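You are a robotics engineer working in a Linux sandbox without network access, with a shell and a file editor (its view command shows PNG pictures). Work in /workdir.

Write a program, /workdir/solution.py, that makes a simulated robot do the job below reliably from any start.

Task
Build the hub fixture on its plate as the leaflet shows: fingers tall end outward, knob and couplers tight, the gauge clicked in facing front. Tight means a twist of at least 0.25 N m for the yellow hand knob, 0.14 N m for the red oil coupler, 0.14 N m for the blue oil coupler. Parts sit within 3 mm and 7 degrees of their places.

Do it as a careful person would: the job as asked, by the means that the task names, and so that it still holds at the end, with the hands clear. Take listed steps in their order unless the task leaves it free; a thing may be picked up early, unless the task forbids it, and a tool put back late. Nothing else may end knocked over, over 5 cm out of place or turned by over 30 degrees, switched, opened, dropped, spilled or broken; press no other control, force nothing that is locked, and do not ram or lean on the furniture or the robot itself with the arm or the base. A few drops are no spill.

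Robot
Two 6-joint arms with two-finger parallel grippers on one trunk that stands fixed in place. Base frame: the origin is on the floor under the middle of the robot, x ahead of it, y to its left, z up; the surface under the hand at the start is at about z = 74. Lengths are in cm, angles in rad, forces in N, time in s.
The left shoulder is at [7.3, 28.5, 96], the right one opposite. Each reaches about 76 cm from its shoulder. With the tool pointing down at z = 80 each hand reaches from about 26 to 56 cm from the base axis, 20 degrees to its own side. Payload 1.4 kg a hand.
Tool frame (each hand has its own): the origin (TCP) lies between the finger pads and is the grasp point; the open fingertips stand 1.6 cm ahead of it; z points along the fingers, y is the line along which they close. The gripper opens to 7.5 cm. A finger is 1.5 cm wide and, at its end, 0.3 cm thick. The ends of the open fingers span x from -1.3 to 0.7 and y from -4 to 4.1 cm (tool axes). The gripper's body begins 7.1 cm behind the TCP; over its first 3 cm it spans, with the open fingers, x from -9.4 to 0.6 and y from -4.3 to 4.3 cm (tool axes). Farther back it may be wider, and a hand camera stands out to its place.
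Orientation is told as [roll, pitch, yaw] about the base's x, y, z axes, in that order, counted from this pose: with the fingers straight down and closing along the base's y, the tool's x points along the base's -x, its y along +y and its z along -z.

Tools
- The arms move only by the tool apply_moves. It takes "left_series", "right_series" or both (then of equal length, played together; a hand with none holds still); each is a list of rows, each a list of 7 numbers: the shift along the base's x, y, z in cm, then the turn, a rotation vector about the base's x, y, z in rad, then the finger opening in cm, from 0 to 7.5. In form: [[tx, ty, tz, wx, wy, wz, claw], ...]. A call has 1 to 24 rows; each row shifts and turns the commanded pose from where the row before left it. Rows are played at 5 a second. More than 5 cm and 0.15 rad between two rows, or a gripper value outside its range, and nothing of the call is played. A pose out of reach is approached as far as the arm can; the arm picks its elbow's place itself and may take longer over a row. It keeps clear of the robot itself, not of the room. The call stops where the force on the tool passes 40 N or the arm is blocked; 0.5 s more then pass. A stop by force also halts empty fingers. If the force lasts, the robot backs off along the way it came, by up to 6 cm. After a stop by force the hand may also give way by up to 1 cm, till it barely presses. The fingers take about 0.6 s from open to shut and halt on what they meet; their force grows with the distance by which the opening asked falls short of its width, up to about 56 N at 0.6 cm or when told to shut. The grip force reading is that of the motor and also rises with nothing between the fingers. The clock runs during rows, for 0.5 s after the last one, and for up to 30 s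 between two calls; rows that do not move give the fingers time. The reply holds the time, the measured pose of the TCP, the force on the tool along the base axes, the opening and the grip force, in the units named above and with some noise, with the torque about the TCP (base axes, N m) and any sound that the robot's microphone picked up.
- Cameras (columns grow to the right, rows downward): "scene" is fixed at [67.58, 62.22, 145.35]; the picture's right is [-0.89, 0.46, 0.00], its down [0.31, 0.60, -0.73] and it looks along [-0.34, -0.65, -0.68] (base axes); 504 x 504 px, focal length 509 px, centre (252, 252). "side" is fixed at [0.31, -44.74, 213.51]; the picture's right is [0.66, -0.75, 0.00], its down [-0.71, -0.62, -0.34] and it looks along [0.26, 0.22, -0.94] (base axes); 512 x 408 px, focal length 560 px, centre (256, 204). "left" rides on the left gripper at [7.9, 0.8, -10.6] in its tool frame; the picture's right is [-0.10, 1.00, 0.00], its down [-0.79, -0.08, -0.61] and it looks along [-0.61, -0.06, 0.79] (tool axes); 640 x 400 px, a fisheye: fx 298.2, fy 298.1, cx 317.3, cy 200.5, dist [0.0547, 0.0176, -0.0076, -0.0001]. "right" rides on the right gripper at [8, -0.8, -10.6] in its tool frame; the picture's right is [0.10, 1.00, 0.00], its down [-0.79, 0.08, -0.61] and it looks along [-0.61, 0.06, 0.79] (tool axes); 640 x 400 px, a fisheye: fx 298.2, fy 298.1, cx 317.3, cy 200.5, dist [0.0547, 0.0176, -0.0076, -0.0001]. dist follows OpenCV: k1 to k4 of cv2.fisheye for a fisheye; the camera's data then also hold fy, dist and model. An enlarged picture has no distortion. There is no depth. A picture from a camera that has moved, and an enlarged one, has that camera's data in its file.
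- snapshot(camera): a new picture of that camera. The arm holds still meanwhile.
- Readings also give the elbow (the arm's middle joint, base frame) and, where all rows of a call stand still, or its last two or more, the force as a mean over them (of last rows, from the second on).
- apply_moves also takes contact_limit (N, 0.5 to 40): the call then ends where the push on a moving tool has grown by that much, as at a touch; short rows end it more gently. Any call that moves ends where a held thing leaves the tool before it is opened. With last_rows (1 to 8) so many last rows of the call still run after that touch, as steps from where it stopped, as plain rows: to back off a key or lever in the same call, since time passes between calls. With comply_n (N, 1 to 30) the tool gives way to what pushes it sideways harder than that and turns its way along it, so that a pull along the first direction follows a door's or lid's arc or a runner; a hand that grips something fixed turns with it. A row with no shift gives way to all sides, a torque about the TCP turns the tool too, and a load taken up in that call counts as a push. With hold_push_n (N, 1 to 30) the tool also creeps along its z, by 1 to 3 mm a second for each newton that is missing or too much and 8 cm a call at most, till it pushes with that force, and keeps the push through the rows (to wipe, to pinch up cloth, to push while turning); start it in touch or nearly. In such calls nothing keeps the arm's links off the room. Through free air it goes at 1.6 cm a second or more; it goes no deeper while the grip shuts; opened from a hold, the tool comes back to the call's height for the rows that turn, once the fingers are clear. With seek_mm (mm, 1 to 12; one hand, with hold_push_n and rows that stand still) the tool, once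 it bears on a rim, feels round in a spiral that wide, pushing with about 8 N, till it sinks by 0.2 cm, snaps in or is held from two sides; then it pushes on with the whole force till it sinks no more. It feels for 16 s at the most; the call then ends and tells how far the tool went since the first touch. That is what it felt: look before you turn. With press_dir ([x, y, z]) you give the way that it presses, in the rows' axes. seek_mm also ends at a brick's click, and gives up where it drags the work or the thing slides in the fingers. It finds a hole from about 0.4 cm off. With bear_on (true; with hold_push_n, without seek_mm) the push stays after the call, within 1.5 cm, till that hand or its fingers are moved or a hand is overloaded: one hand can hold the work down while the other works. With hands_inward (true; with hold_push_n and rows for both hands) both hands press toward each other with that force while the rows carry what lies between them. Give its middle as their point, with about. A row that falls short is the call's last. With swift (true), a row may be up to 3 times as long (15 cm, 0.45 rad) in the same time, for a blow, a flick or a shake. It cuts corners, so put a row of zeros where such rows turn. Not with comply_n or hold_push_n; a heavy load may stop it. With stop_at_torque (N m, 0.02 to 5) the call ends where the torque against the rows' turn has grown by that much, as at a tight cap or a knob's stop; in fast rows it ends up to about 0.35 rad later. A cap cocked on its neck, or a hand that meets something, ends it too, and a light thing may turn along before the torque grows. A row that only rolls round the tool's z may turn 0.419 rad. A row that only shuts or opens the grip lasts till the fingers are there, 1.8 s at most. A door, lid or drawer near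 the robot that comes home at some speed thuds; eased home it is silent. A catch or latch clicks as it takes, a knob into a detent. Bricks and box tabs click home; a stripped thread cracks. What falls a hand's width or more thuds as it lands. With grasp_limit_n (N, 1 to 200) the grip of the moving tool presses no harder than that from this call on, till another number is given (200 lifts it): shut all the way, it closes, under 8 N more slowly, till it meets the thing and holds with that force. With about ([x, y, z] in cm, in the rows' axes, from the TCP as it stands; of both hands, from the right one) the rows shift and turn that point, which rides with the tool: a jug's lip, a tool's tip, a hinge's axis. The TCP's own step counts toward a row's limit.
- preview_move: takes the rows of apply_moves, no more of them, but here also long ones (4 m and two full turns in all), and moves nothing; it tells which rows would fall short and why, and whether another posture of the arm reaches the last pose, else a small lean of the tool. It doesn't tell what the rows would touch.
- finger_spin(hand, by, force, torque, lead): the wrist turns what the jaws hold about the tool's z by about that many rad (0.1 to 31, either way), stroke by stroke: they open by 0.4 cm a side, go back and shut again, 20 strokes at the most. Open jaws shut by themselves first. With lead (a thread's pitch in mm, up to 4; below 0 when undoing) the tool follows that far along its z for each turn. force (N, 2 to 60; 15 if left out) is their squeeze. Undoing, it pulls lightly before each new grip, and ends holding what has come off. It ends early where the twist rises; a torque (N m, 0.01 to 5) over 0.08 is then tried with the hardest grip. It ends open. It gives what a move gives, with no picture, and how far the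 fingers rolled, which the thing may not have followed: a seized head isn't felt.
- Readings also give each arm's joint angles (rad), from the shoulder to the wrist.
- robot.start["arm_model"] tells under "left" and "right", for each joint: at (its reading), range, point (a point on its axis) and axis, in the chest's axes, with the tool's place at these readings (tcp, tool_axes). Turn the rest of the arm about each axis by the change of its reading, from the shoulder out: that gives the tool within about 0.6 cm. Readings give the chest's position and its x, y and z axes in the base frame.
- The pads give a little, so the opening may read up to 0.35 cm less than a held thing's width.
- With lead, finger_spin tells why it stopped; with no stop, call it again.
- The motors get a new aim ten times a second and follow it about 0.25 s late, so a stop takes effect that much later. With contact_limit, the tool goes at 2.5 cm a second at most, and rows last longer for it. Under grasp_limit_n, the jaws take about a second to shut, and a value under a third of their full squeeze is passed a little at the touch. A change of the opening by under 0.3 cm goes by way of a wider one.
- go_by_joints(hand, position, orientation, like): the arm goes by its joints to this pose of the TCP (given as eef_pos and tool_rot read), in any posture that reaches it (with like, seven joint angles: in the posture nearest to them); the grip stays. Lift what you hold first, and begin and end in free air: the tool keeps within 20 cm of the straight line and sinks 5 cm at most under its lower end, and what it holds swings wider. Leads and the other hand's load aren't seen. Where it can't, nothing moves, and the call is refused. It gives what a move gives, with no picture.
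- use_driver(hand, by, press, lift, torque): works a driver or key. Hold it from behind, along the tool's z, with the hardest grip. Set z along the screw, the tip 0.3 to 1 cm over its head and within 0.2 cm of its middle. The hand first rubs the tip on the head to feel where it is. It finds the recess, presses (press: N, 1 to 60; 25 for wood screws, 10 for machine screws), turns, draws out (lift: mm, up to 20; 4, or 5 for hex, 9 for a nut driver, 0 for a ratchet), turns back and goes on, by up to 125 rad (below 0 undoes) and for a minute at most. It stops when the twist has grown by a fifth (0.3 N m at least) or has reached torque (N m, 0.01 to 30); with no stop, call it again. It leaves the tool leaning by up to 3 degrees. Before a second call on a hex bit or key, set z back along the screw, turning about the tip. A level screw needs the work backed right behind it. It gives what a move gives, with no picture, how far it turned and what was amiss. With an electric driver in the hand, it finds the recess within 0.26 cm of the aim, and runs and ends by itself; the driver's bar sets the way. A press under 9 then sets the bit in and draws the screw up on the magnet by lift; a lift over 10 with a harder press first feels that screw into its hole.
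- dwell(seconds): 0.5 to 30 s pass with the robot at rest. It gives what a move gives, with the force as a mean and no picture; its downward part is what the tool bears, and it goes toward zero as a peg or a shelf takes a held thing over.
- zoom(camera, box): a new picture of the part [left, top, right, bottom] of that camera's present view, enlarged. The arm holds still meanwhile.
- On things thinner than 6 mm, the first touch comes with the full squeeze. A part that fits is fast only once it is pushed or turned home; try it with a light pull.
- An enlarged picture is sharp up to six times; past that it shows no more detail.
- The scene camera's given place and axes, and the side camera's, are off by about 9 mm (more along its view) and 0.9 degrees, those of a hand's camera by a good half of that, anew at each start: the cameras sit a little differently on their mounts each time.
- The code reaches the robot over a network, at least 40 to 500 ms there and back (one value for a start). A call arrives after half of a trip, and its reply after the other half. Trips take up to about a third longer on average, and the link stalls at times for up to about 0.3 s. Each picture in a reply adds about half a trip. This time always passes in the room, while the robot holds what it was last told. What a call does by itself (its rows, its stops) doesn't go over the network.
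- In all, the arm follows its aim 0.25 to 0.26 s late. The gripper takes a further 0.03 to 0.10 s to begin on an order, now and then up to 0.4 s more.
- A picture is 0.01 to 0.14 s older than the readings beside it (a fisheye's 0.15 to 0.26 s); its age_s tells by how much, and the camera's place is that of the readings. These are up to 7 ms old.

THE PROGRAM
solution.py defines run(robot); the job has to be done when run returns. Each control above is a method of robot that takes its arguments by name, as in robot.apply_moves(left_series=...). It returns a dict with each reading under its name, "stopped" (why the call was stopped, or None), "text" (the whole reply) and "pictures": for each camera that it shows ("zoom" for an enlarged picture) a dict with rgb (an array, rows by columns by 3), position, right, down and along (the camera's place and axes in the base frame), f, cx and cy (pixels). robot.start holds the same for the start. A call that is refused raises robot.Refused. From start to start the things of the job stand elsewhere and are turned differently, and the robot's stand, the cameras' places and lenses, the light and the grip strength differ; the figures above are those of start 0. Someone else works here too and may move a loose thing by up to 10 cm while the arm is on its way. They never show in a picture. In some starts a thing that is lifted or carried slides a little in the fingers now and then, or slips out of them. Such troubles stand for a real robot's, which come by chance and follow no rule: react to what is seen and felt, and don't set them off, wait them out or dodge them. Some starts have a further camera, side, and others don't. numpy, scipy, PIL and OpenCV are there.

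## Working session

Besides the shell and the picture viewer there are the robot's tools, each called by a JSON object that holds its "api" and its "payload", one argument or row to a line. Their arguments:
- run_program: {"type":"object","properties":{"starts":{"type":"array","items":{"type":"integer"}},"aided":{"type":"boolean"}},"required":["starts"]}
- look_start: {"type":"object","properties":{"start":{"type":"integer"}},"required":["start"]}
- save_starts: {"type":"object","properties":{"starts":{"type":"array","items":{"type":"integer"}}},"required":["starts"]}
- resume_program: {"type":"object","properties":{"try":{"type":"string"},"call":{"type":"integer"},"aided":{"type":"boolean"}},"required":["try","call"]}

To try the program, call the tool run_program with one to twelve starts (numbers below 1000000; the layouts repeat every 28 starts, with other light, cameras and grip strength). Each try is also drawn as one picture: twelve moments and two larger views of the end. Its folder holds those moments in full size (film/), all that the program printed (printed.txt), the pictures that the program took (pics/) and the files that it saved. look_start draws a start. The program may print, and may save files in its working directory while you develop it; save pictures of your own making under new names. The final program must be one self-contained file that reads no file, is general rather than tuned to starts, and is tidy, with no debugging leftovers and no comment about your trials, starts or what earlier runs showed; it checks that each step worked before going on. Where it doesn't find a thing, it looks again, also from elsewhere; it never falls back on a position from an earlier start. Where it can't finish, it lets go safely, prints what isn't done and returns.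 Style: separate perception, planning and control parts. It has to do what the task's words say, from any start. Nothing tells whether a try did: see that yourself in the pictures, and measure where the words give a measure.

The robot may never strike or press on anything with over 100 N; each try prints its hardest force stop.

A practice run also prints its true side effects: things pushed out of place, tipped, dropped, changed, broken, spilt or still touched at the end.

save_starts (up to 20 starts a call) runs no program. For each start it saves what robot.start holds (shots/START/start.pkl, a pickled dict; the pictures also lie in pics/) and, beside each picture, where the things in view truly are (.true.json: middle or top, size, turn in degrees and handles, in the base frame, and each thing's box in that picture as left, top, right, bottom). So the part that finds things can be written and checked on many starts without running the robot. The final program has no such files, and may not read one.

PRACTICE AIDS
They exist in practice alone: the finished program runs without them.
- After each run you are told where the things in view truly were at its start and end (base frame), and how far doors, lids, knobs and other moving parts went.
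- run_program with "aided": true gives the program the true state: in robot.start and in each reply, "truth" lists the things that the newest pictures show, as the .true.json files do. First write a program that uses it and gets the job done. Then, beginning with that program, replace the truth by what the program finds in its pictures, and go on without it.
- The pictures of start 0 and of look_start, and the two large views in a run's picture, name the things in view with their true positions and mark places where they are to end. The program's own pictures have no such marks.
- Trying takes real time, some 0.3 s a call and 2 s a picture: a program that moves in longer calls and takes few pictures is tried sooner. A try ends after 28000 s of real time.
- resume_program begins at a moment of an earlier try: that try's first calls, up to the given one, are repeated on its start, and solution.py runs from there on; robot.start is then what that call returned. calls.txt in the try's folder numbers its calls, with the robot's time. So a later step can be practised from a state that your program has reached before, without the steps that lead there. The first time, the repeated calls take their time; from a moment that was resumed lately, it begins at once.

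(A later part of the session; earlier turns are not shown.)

View /workdir/w/a.png

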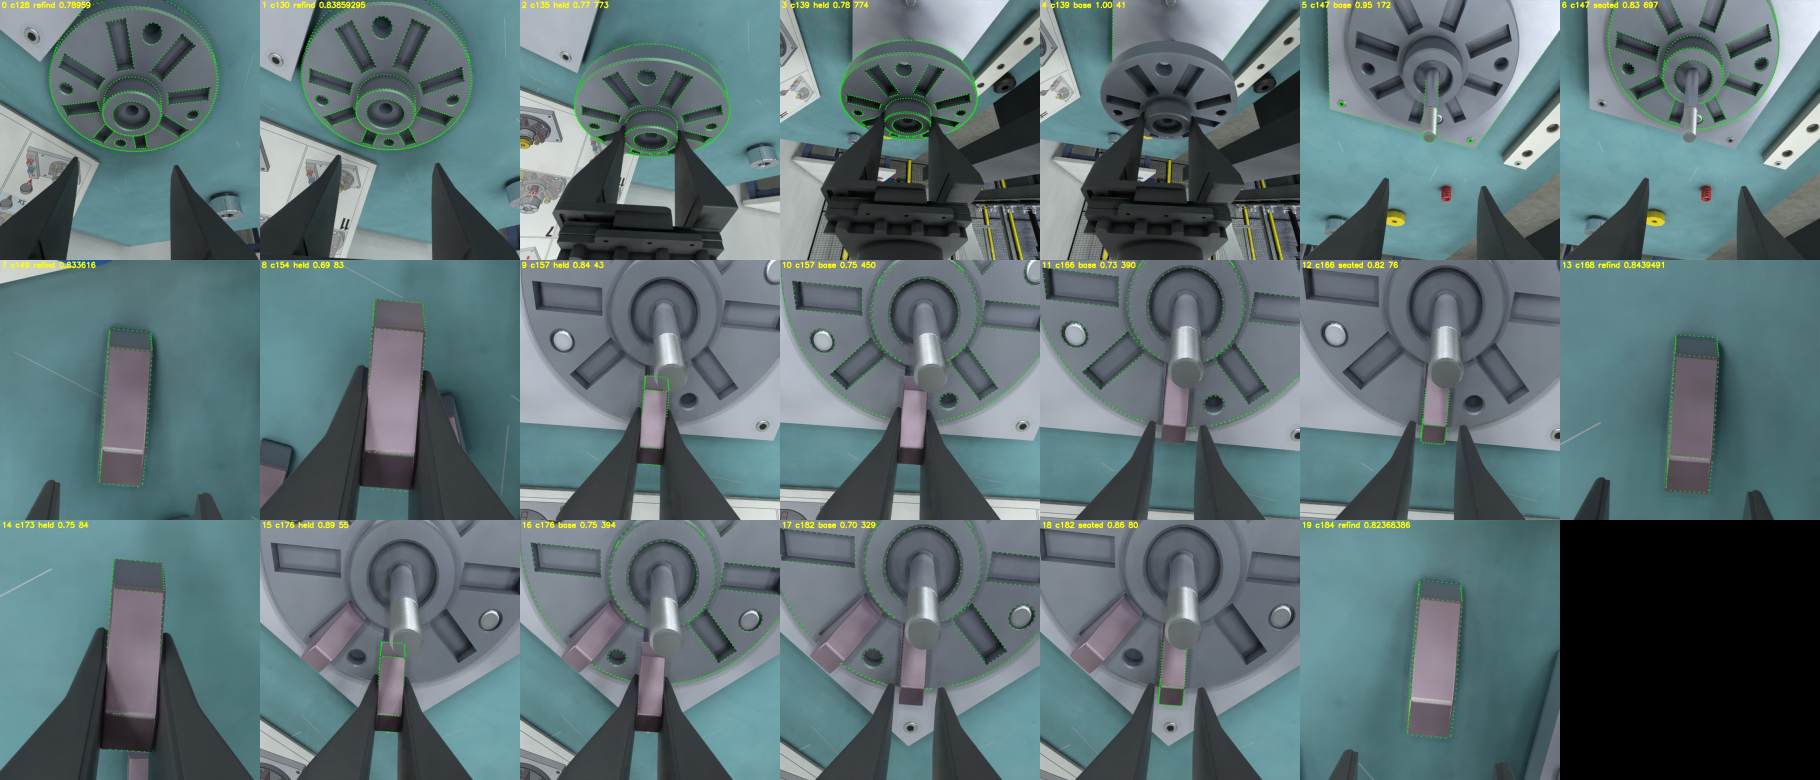

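```bash
cd /workdir && ls && wc -l src/*.py dev/*.py && cat dev/mk.sh dev/ed.py dev/hooks.py dev/e8.py
```

```text
__pycache__
dev
pics
runs
shots
solution.py
src
start0
w
   229 src/a_geometry.py
   206 src/b_models.py
   141 src/c_linkage.py
   237 src/d_edges.py
    79 src/e_scene.py
   182 src/f_finding.py
    73 src/g_planning.py
   183 src/h_grasps.py
   129 src/i_arm.py
   131 src/k_job.py
   195 src/l_handling.py
    54 dev/base.py
    33 dev/e1.py
    29 dev/e2.py
    19 dev/e3.py
    15 dev/e4.py
    16 dev/e5.py
    75 dev/e6.py
    13 dev/e7.py
    16 dev/e8.py
    12 dev/e9.py
     8 dev/ed.py
    40 dev/hooks.py
    32 dev/lib.py
    74 dev/multi.py
    11 dev/show.py
  2232 total
#!/bin/bash
cd /workdir; cat src/*.py "$@" > solution.py; python -m py_compile solution.py && wc -l solution.py
def sub(f,a,b,n=1):
    import glob
    f=glob.glob('/workdir/src/'+f+'_*.py')[0] if len(f)==1 else f
    s=open(f).read();assert s.count(a)>=1,(f,a);assert n==0 or s.count(a)==1,('many',f,a);open(f,'w').write(s.replace(a,b))
def cut(f,a,b,new):
    import glob
    f=glob.glob('/workdir/src/'+f+'_*.py')[0] if len(f)==1 else f
    s=open(f).read();assert s.count(a)==1,(f,a,s.count(a));i=s.index(a);j=s.index(b,i+len(a)) if b else len(s);open(f,'w').write(s[:i]+new+s[j:])
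import pickle,time,os
np.set_printoptions(precision=3,suppress=True,linewidth=200)
_notes=[0]
def note(view,tag,items,*info,others=()):
    im=cv2.resize(view.rgb[...,::-1],None,fx=1,fy=1);im=cv2.LUT(im,(255*(np.arange(256)/255)**0.8).astype(np.uint8))
    for k,(shape,frame) in enumerate(items):
        if frame is None: continue
        _,px,_,_=seen_edges(view,shape,inverse(view.frame)@frame,others)
        for p in px: cv2.circle(im,(int(round(p[0]*16)),int(round(p[1]*16))),13,[(0,255,0),(0,0,255),(255,0,255),(0,255,255)][k%4],-1,cv2.LINE_AA,4)
    cv2.putText(im,f'{_notes[0]} c{Spy.calls} {tag} '+' '.join(f'{x:.2f}' if isinstance(x,float) else str(x) for x in info),(4,18),0,0.6,(0,255,255),2)
    os.makedirs('n',exist_ok=True);cv2.imwrite(f'n/{_notes[0]:03d}_{tag.replace(" ","_")}.jpg',im);_notes[0]+=1
def log(*a):
    with open('log.txt','a') as f: print(f'[{Spy.calls}]',*[f'{x:.2f}' if isinstance(x,float) else x for x in a],file=f)
class Spy:
    calls=0;robot=None
    def __getattr__(self,name):
        if name.startswith('__'): raise AttributeError(name)
        f=getattr(Spy.robot,name)
        if not callable(f) or name=='Refused': return f
        def call(**k):
            r=f(**k);Spy.calls+=1
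            if r.get('stopped'): log('  stopped:',name,r['stopped'])
            return r
        return call
_named={k:v for k,v in globals().items() if isinstance(v,(Shape,Kind))}
_named.update({k+'.shape':v.shape for k,v in list(_named.items()) if isinstance(v,Kind)})
_ids={id(v):k for k,v in _named.items()}
class _P(pickle.Pickler):
    def persistent_id(self,o):
        if isinstance(o,View): o.forget()
        if isinstance(o,Spy): return 'spy'
        if isinstance(o,type) and o.__name__ in globals() and globals()[o.__name__] is o: return 'class:'+o.__name__
        return _ids.get(id(o))
class _U(pickle.Unpickler):
    def persistent_load(self,k): return Spy() if k=='spy' else globals()[k[6:]] if k.startswith('class:') else _named[k]
def checkpoint(state,tag=''):
    with open(f'state_{Spy.calls}.pkl','wb') as f: _P(f).dump((Spy.calls,state))
    log('checkpoint',tag,'cpu',time.process_time())
def restore(path):
    Spy.calls,state=_U(open(path,'rb')).load();return state
GATES={DOWEL:[DOWEL_DEPTH],BODY:[STUD_HEIGHT,2.8-DOWEL_DEPTH],FINGER:[POCKET_DEPTH],PIN:[PIN_DEPTH],SPRING:[STUD_HEIGHT-RECESS_FLOOR],COLLET:[STUD_HEIGHT-RECESS_FLOOR,0.88],CONE:[STUD_HEIGHT-5.6]}
def do(w,kind,seat):
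    sc=w.scene;base=sc.fixed['plate'] if kind in (DOWEL,BODY,CONE) else [p for p in sc.parts if p.kind is BODY][0];gates=GATES[kind]
    for attempt in range(5):
        target=Site(sc,kind,base.frame@seat,max(4,gates[0]+2.5),care=1.0);t0=time.process_time()
        m=plan_move(w.arms,sc.loose(kind),target);log('== plan',kind.name,m.cost,m.take.arm.side,m.take.opening,'tilt',math.acos(min(1,-(m.leave.frame@m.leave.grip.tool)[2,2]))/DEG,m.take.grip.cost,'direct' if m.leave.site is target else 'relay','cpu',time.process_time()-t0)
        if not w.take(m.take): continue
        if m.leave.site is not target: w.set_down(m.leave);continue
        p=m.take.site.part;w.insert(m.leave,base,gates);w.check(m.take.arm,p,base);p.fitted=True;checkpoint(w);return
def run(robot):
    Spy.robot=robot;w=restore('/workdir/runs/022_start0/state_126.pkl');sc=w.scene;w.load=None
    for a in w.arms: a.point,a.lift=TIP,0.0
    for p in sc.parts:
        if p.fitted: p.move(shifted(p.frame,-0.2*UP))
    do(w,BODY,SEATS[BODY][0])
    for i in (0,1,7,2): do(w,FINGER,SEATS[FINGER][i])
```

```bash
cd /workdir && cat src/a_*.py src/b_*.py
```

```text
import collections
import functools
import itertools
import math

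import cv2
import numpy as np
from scipy import ndimage
from scipy.spatial import ConvexHull
from scipy.spatial.transform import Rotation

# =============================================================================
# Geometry (lengths in cm, angles in rad, poses as 4 x 4 matrices)
# =============================================================================

UP = np.array([0.0, 0.0, 1.0])
DEG = math.pi / 180


def pose(position=(0, 0, 0), rotation=None):
    out = np.eye(4)
    out[:3, 3] = position
    if rotation is not None:
        out[:3, :3] = rotation
    return out


def inverse(frame):
    return pose(-frame[:3, :3].T @ frame[:3, 3], frame[:3, :3].T)


def carry(frame, points):
    return np.asarray(points, float) @ frame[:3, :3].T + frame[:3, 3]


def turn(vector):
    return cv2.Rodrigues(np.asarray(vector, float).reshape(3, 1))[0]


def turn_vector(rotation):
    return Rotation.from_matrix(rotation).as_rotvec()


def about_x(angle):
    return turn((angle, 0, 0))


def about_y(angle):
    return turn((0, angle, 0))


def about_z(angle):
    return turn((0, 0, angle))


def upright(x, y, z, yaw=0.0):
    return pose((x, y, z), about_z(yaw))


def yaw_of(frame):
    return math.atan2(frame[1, 0] - frame[0, 1], frame[0, 0] + frame[1, 1])


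def lean_of(frame):
    return math.acos(np.clip(frame[2, 2], -1, 1))


def wrap(angle, period=2 * math.pi):
    return (angle + period / 2) % period - period / 2


def unit(vector):
    return vector / np.maximum(np.linalg.norm(vector, axis=-1, keepdims=True), 1e-12)


def twist(step):
    return pose(step[:3], turn(step[3:]))


def twist_of(frame):
    return np.r_[frame[:3, 3], turn_vector(frame[:3, :3])]


def blend(first, second, share):
    swing = turn_vector(second[:3, :3] @ first[:3, :3].T)
    return pose(first[:3, 3] + share * (second[:3, 3] - first[:3, 3]),
                turn(share * swing) @ first[:3, :3])


def turned(frame, rotation, pivot):
    return pose(pivot + rotation @ (frame[:3, 3] - pivot), rotation @ frame[:3, :3])


def shifted(frame, offset):
    return pose(frame[:3, 3] + offset, frame[:3, :3])


class Solid:
    """A convex body, given by its corners."""

    def __init__(self, corners):
        self.corners = np.asarray(corners, float)
        hull = ConvexHull(self.corners)
        planes = np.unique(hull.equations.round(5), axis=0)
        self.normals, self.offsets, self.facets = planes[:, :3], planes[:, 3], self.corners[hull.simplices]
        self.low, self.high = self.corners.min(axis=0), self.corners.max(axis=0)

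    def skin(self, spacing):
        """Points all over the surface."""
        count = math.ceil(np.ptp(self.corners, axis=0).max() / spacing)
        shares = np.array([(a, b, count - a - b) for a in range(count + 1) for b in range(count + 1 - a)]) / count
        points = np.vstack([self.corners, (shares @ self.facets).reshape(-1, 3)])
        return points[np.unique(np.round(points / (0.8 * spacing)), axis=0, return_index=True)[1]]

    def outline(self):
        """The corners and, on a large body, points between them."""
        size = (self.high - self.low).max()
        return self.corners if size < 5 else self.skin(size / 8)

    def distance(self, points):
        """A lower bound of the distance of each point, negative inside."""
        return (self.normals @ points.T + self.offsets[:, None]).max(axis=0)

    def hides(self, eye, points, margin):
        """Which points lie behind the body, grown by the margin, as seen from the eye."""
        height = (self.normals @ eye + self.offsets - margin)[:, None]
        slope = self.normals @ (points - eye).T
        if ((height > 0) & (height + slope > 0)).all(axis=1).any():
            return np.zeros(len(points), bool)
        with np.errstate(divide="ignore", invalid="ignore"):
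            share = -height / slope
        enter = np.where(slope < 0, share, 0).max(axis=0)
        leave = np.where(slope >= 0, share, 1).min(axis=0)
        return np.maximum(enter, 0) < np.minimum(leave, 1)


class Shape:
    """The visible edges of a thing and the convex bodies that it is made of."""

    def __init__(self, spacing):
        self.spacing = spacing
        self.points, self.tangents = np.zeros((0, 3)), np.zeros((0, 3))
        self.walls, self.solids = [], []

    def count(self, length):
        return max(2, round(length / self.spacing))

    def line(self, start, end):
        start, end = np.asarray(start, float), np.asarray(end, float)
        count = self.count(np.linalg.norm(end - start))
        shares = (np.arange(count)[:, None] + 1) / (count + 1)
        self.points = np.vstack([self.points, start + shares * (end - start)])
        self.tangents = np.vstack([self.tangents, np.tile(unit(end - start), (count, 1))])
        return self

    def loop(self, corners):
        for start, end in zip(corners, np.roll(corners, 1, axis=0)):
            self.line(start, end)
        return self

    def ring(self, radius, z, frame=np.eye(4)):
        angles = np.linspace(0, 2 * math.pi, max(14, self.count(6.3 * radius)), endpoint=False)
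        cos, sin = np.cos(angles), np.sin(angles)
        self.points = np.vstack([self.points, carry(frame, np.c_[radius * cos, radius * sin, z + 0 * cos])])
        self.tangents = np.vstack([self.tangents, np.c_[-sin, cos, 0 * cos] @ frame[:3, :3].T])
        return self

    def prism(self, first, second):
        first, second = np.asarray(first, float), np.asarray(second, float)
        self.loop(first).loop(second)
        for start, end in zip(first, second):
            self.line(start, end)
        self.solids.append(Solid(np.vstack([first, second])))
        return self

    def box(self, x0, x1, y0, y1, z0, z1):
        outline = [(x0, y0), (x1, y0), (x1, y1), (x0, y1)]
        return self.prism([(x, y, z0) for x, y in outline], [(x, y, z1) for x, y in outline])

    def lathe(self, *profile, frame=np.eye(4), rims=True):
        """A convex round body about the z axis of the frame, from (radius, z) pairs going upward."""
        angles = np.linspace(0, 2 * math.pi, 24, endpoint=False)
        self.solids.append(Solid(carry(frame, [(radius * math.cos(angle), radius * math.sin(angle), z)
                                               for radius, z in profile for angle in angles])))
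        for (low_radius, low), (high_radius, high) in zip(profile, profile[1:]):
            if high - low > 0.3:
                count = self.count(high - low)
                shares = (np.arange(count) + 1) / (count + 1)
                self.walls.append((frame, low_radius + shares * (high_radius - low_radius),
                                   low + shares * (high - low), (high_radius - low_radius) / (high - low)))
        for radius, z in profile if rims else ():
            self.ring(radius, z, frame)
        return self

    def edges(self, eye):
        """Points and directions of the edges and outlines, and which of them the eye sees."""
        points, tangents = [self.points], [self.tangents]
        for frame, radii, heights, taper in self.walls:
            x, y, z = carry(inverse(frame), eye)
            touch = (radii[0] + taper * (z - heights[0])) / max(math.hypot(x, y), 1e-6)
            for sign in (1, -1):
                angle = math.atan2(y, x) + sign * math.acos(min(1.0, max(-1.0, touch)))
                cos, sin = math.cos(angle), math.sin(angle)
                inward = 1.0 if abs(touch) < 1 else 0.5
                points.append(carry(frame, np.c_[inward * radii * cos, inward * radii * sin, heights]))
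                tangents.append(np.tile(frame[:3, :3] @ unit(np.array([taper * cos, taper * sin, 1])), (len(radii), 1)))
        points, tangents = np.vstack(points), np.vstack(tangents)
        return points, tangents, ~self.hides(eye, points, -0.012)

    def hides(self, eye, points, margin):
        hidden = np.zeros(len(points), bool)
        for solid in self.solids:
            hidden |= solid.hides(eye, points, margin)
        return hidden

    def room(self, points, wanted, enough):
        """The least distance that is left beyond what each point wants, or enough if that is less."""
        for solid in self.solids:
            near = np.maximum(solid.low - points, points - solid.high).max(axis=1) < wanted + enough
            if near.any():
                enough = min(enough, (solid.distance(points[near]) - wanted[near]).min())
        return enough

    def corners(self):
        return np.vstack([solid.corners for solid in self.solids])


# =============================================================================
# Models: the hand, the bench, the fixture and its parts
# =============================================================================

TABLE_Z = 74.0
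OPEN = 7.5
PLATE_THICKNESS, MANIFOLD_HEIGHT, STUD_HEIGHT, RACK_HEIGHT = 2.0, 2.5, 9.4, 2.0
DISC_HEIGHT, BOSS_HEIGHT, POCKET_DEPTH, POCKET_MIDDLE = 1.6, 3.2, 0.65, 4.59
DOWEL_HOLES = [(2.105, -5.081), (-2.105, 5.081)]
PIN_HOLES = [(5.081, 2.105), (-5.081, -2.105)]
PORTS = {"red coupler": (-5.8, -14.5), "blue coupler": (0.0, -14.5), "gauge": (5.8, -14.5)}
RACK_SEATS = {"red coupler": 6.1, "blue coupler": 0.0, "gauge": -6.1}


def finger_outline(gap):
    """The edges of both of the gripper's fingers that stand out in the hand's camera."""
    shape = Shape(0.17)
    for sign in (1, -1):
        tip, knee, root, inner_tip, heel, back = (np.array([x, sign * (y + gap / 2), z]) for x, y, z in (
            (0.532, 0.268, 1.642), (0.508, 0.78, -1.127), (0.573, 2.46, -5.267),
            (0.321, 0.015, 1.806), (-1.29, -0.021, 0.844), (-4.426, 0.18, -2.721)))
        for start, end in ((tip, knee), (knee, root), (inner_tip, heel), (heel, back), (tip, inner_tip)):
            shape.line(0.92 * start + 0.08 * end, 0.08 * start + 0.92 * end)
    return shape


@functools.lru_cache(maxsize=96)
def hand_shape(gap):
    """Fingers, gripper body and wrist in the tool frame."""
    shape = Shape(1.0)
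    sections = [(1.8, 0.1, 0.5, 0.27), (0.84, -1.3, 0.55, 0.43), (-1.13, -3.05, 0.55, 0.8),
                (-2.72, -4.45, 0.57, 1.45), (-5.27, -8.0, 0.6, 2.46), (-7.1, -9.4, 0.6, 2.5)]
    for sign in (1, -1):
        loops = [[(back, sign * gap / 2, z), (front, sign * gap / 2, z), (front, sign * (gap / 2 + thick), z),
                  (back, sign * (gap / 2 + thick), z)] for z, back, front, thick in sections]
        for lower, upper in zip(loops, loops[1:]):
            shape.prism(lower, upper)
    shape.box(-9.4, 0.6, -4.3, 4.3, -8.7, -6.9).box(-9.0, -4.4, -3.5, 3.5, -11.3, -8.7)
    return shape.lathe((3.0, -19.0), (3.0, -8.7), frame=pose((-4.4, 0, 0)))


@functools.lru_cache(maxsize=64)
def hand_skin(gap):
    """Points on the hand and its camera, and the room that each of them should keep."""
    camera = Shape(1.0).box(7.0, 10.2, -2.0, 2.0, -13.0, -9.8).box(-1.5, 7.5, -1.3, 1.3, -12.4, -11.2)
    points = np.vstack([solid.skin(0.35 if solid.corners[:, 2].min() > -3 else 1.0)
                        for solid in hand_shape(gap).solids + camera.solids])
    return points, np.interp(np.linalg.norm(points, axis=1), (2.5, 7, 14), (0.1, 0.3, 0.8))


def plate_shape():
    """The origin is the foot of the stud, x points away from the robot."""
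    shape = Shape(0.4).box(-8.5, 8.5, -17, 9, -PLATE_THICKNESS, 0).box(-8, 8, -16.5, -12.5, 0, MANIFOLD_HEIGHT)
    shape.lathe((0.493, 0), (0.493, STUD_HEIGHT), rims=False).ring(0.395, STUD_HEIGHT)
    for x, y in DOWEL_HOLES:
        shape.ring(0.64, 0, upright(x, y, 0))
    for x, y in itertools.product((-7.3, 7.3), (-10, 7.8)):
        shape.ring(0.215, 0.125, upright(x, y, 0))
    for name, (x, y) in PORTS.items():
        for radius in (0.51,) if name == "gauge" else (0.52, 1.5, 1.82):
            shape.ring(radius, MANIFOLD_HEIGHT, upright(x, y, 0))
    return shape


def rack_shape(half_width, half_length, height, screws, holes=()):
    shape = Shape(0.4).box(-half_width, half_width, -half_length, half_length, 0, height)
    for sign in (1, -1):
        shape.ring(0.215, height + 0.12, upright(0, sign * screws, 0))
        for y in holes:
            shape.ring(0.54, height, upright(0, sign * y, 0))
    return shape


def bar_shape(section, half_length):
    """A long bar along y, in pieces that stay convex in a fisheye's picture."""
    shape, cuts = Shape(5.0), np.linspace(-half_length, half_length, math.ceil(half_length / 7) + 1)
    for ends in zip(cuts, cuts[1:]):
        shape.prism(*([(x, y, z) for x, z in section] for y in ends))
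    return shape


def leaflet_shape(half_width):
    """The origin is the middle of its front edge."""
    return bar_shape([(0, 0), (13.5, 26.5), (19, 0)], half_width)


def body_shape():
    shape = Shape(0.25).lathe((6.71, 0), (6.8, 0.09), (6.8, DISC_HEIGHT - 0.09), (6.71, DISC_HEIGHT))
    shape.lathe((2.4, DISC_HEIGHT), (2.4, BOSS_HEIGHT - 0.08), (2.32, BOSS_HEIGHT)).ring(1.54, BOSS_HEIGHT)
    for index in range(8):
        shape.loop(carry(upright(0, 0, DISC_HEIGHT, index * 45 * DEG),
                         [(2.98, -0.625, 0), (6.2, -0.625, 0), (6.2, 0.625, 0), (2.98, 0.625, 0)]))
    for holes, radius in ((DOWEL_HOLES, 0.63), (PIN_HOLES, 0.54)):
        for x, y in holes:
            shape.ring(radius, DISC_HEIGHT, upright(x, y, 0))
    return shape


def finger_shape():
    """The tall end lies toward +x."""
    side = [(-1.55, 0), (1.55, 0), (1.55, 3.4), (0.48, 3.4), (-1.55, 1.52)]
    return Shape(0.14).prism(*([(x, y, z) for x, z in side] for y in (-0.59, 0.59)))


def knob_shape():
    corners = [(radius * math.cos(angle), radius * math.sin(angle)) for lobe in range(8)
               for radius, angle in ((2.135, (45 * lobe - 7.6) * DEG), (2.135, (45 * lobe + 7.6) * DEG),
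                                     (2.02, (45 * lobe + 22.5) * DEG))]
    shape = Shape(0.15).lathe((2.06, 0), (2.06, 1.45), rims=False).ring(0.55, 1.45)
    return shape.loop([(x, y, 0) for x, y in corners]).loop([(x, y, 1.45) for x, y in corners])


def coupler_shape():
    """The origin lies under the hexagon; the threaded stem hangs below it."""
    shape = Shape(0.13).lathe((1.19, 0.75), (1.19, 2.57), (1.09, 2.67)).lathe((0.58, 2.67), (0.58, 3.49))
    return shape.lathe((1.25, 0), (1.25, 0.75), rims=False).lathe((0.48, -1.2), (0.48, 0))


def gauge_shape():
    """The origin lies under the brass neck, the dial faces -x."""
    case = pose((0, 0, 4.1), about_y(math.pi / 2))
    shape = Shape(0.18).lathe((2.38, -1.05), (2.48, -0.95), (2.48, 0.9), (2.38, 1.0), frame=case)
    shape.ring(2.19, -1.05, case).ring(0.21, -1.08, case)
    return shape.lathe((0.85, 0), (0.85, 1.8), rims=False).ring(0.85, 0).lathe((0.48, -1.2), (0.48, 0))


class Kind:
    """A sort of part: its shape, the turn about z after which it is the same again, and how it is held.

    The pads find it so wide along y and along x. Each purchase, the best first, tells at which x they take it
    and down to which z they reach.
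    """

    def __init__(self, name, shape, colour, period, widths, purchases, force, weight=0.3, flips=False, mirrors=False):
        self.name, self.shape, self.colour, self.period = name, shape, colour, period
        self.widths, self.purchases, self.force, self.flips, self.mirrors = widths, purchases, force, flips, mirrors
        self.weight, corners = weight, shape.corners
        self.radius, self.height = np.linalg.norm(corners[:, :2], axis=1).max(), corners[:, 2].max()
        self.middle = np.array([0, 0, self.height / 2])
        self.skin = np.vstack([solid.skin(0.8) for solid in shape.solids])

    def coloured(self, frame):
        """The corners of what shows the part's own colour; polished sides mirror the table instead."""
        corners = carry(frame, self.shape.corners)
        return corners[corners[:, 2] > corners[:, 2].mean()] if self.mirrors else corners

    def rests(self, standing):
        """Poses in which it can stand as it is to be fitted, or else rest otherwise, with its middle over the origin."""
        if standing:
            tips = [(np.eye(3), self.period)]
        elif self.period == FULL:
            tips = [(about_x(90 * DEG), FULL), (about_x(-90 * DEG), FULL), (about_y(90 * DEG), FULL)]
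        else:
            tips = [(about_y(90 * DEG), math.pi if self.flips else FULL)]
            tips += [] if self.flips else [(about_x(math.pi), self.period)]
        for tip, period in tips:
            lift = -(self.shape.corners @ tip.T)[:, 2].min()
            base = pose((*-(tip @ self.middle)[:2], lift), tip)
            for yaw in np.arange(0, max(period, 0.01), min(20 * DEG, 0.8 / self.radius)):
                yield upright(0, 0, 0, yaw) @ base


ROUND, FULL = 0.0, 2 * math.pi
DOWEL = Kind("dowel", Shape(0.1).lathe((0.48, 0), (0.6, 0.12), (0.6, 2.68), (0.48, 2.8)),
             "steel", ROUND, (1.2, 1.2), [(0, 1.62)], 30, flips=True, mirrors=True)
BODY = Kind("body", body_shape(), "steel", math.pi, (4.8, 4.8), [(0, 1.85)], 200, 6.0)
FINGER = Kind("finger", finger_shape(), "mauve", FULL, (1.18, 3.1), [(0.4, 1.1), (0.9, 2.0)], 30)
PIN = Kind("pin", Shape(0.12).lathe((0.4, 0), (0.48, 0.08), (0.48, 0.87))
           .lathe((0.6, 0.87), (0.695, 0.97), (0.695, 3.58), (0.575, 3.7)),
           "yellow", ROUND, (1.39, 1.39), [(0, 1.9), (0, 2.6)], 30)
SPRING = Kind("spring", Shape(0.1).lathe((0.85, 0), (0.85, 2.2)).ring(0.555, 2.2),
              "red", ROUND, (1.7, 1.7), [(0, 1.15)], 15, flips=True)
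COLLET = Kind("collet", Shape(0.16).lathe((1.49, 0), (1.49, 0.88)).lathe((2.3, 0.88), (2.3, 3.4)).ring(1.025, 3.4),
              "steel", ROUND, (4.6, 4.6), [(0, 1.7)], 30)
CONE = Kind("cone", Shape(0.15).lathe((0.9, 0), (1.9, 1.0), (1.9, 2.05), (1.4, 2.4)).ring(0.59, 2.4),
            "black", ROUND, (3.8, 3.8), [(0, 0.7)], 25)
KNOB = Kind("knob", knob_shape(), "yellow", 45 * DEG, (4.23, 4.23), [(0, 0.25)], 30)
RED_COUPLER = Kind("red coupler", coupler_shape(), "red", ROUND, (2.38, 2.38), [(0, 1.0)], 30)
BLUE_COUPLER = Kind("blue coupler", coupler_shape(), "blue", ROUND, (2.38, 2.38), [(0, 1.0)], 30)
GAUGE = Kind("gauge", gauge_shape(), "steel", FULL, (4.96, 2.05), [(0, 3.1)], 200)

PLATE = plate_shape()
RACK = rack_shape(1.6, 9.35, RACK_HEIGHT, 8.2)
SPARE_RACK = rack_shape(1.8, 9.55, 1.5, 8.75, (2.25, 6.75))
LEAFLET = leaflet_shape(20.7)
BEAM = bar_shape([(-20, 80.5), (16.5, 80.5), (16.5, 85.3), (-20, 85.3)], 42.5)
BENCH_PLAN = {"rack": (RACK, -14.85, -25.55), "spare rack": (SPARE_RACK, -15.55, 0.75),
              "leaflet": (leaflet_shape(38), 15, 0)}
TABLE_SPAN = np.array([(-23.4, -68.0), (45.5, 60.5)])


DOWEL_DEPTH, PIN_DEPTH, RECESS_FLOOR = 1.4, 0.87, 2.32
SEATS = {
    DOWEL: [pose((x, y, -DOWEL_DEPTH)) for x, y in DOWEL_HOLES],
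    BODY: [pose()],
    FINGER: [upright(0, 0, DISC_HEIGHT - POCKET_DEPTH, index * 45 * DEG) @ pose((POCKET_MIDDLE, 0, 0))
             for index in range(8)],
    PIN: [pose((x, y, DISC_HEIGHT - PIN_DEPTH)) for x, y in PIN_HOLES],
    SPRING: [pose((0, 0, RECESS_FLOOR))],
    COLLET: [pose((0, 0, RECESS_FLOOR))],
    CONE: [pose((0, 0, 5.6))],
    KNOB: [pose((0, 0, 8.0))],
    **{kind: [pose((*PORTS[kind.name], MANIFOLD_HEIGHT))] for kind in (RED_COUPLER, BLUE_COUPLER, GAUGE)}}
COUNTS = {kind: len(seats) for kind, seats in SEATS.items()}
```

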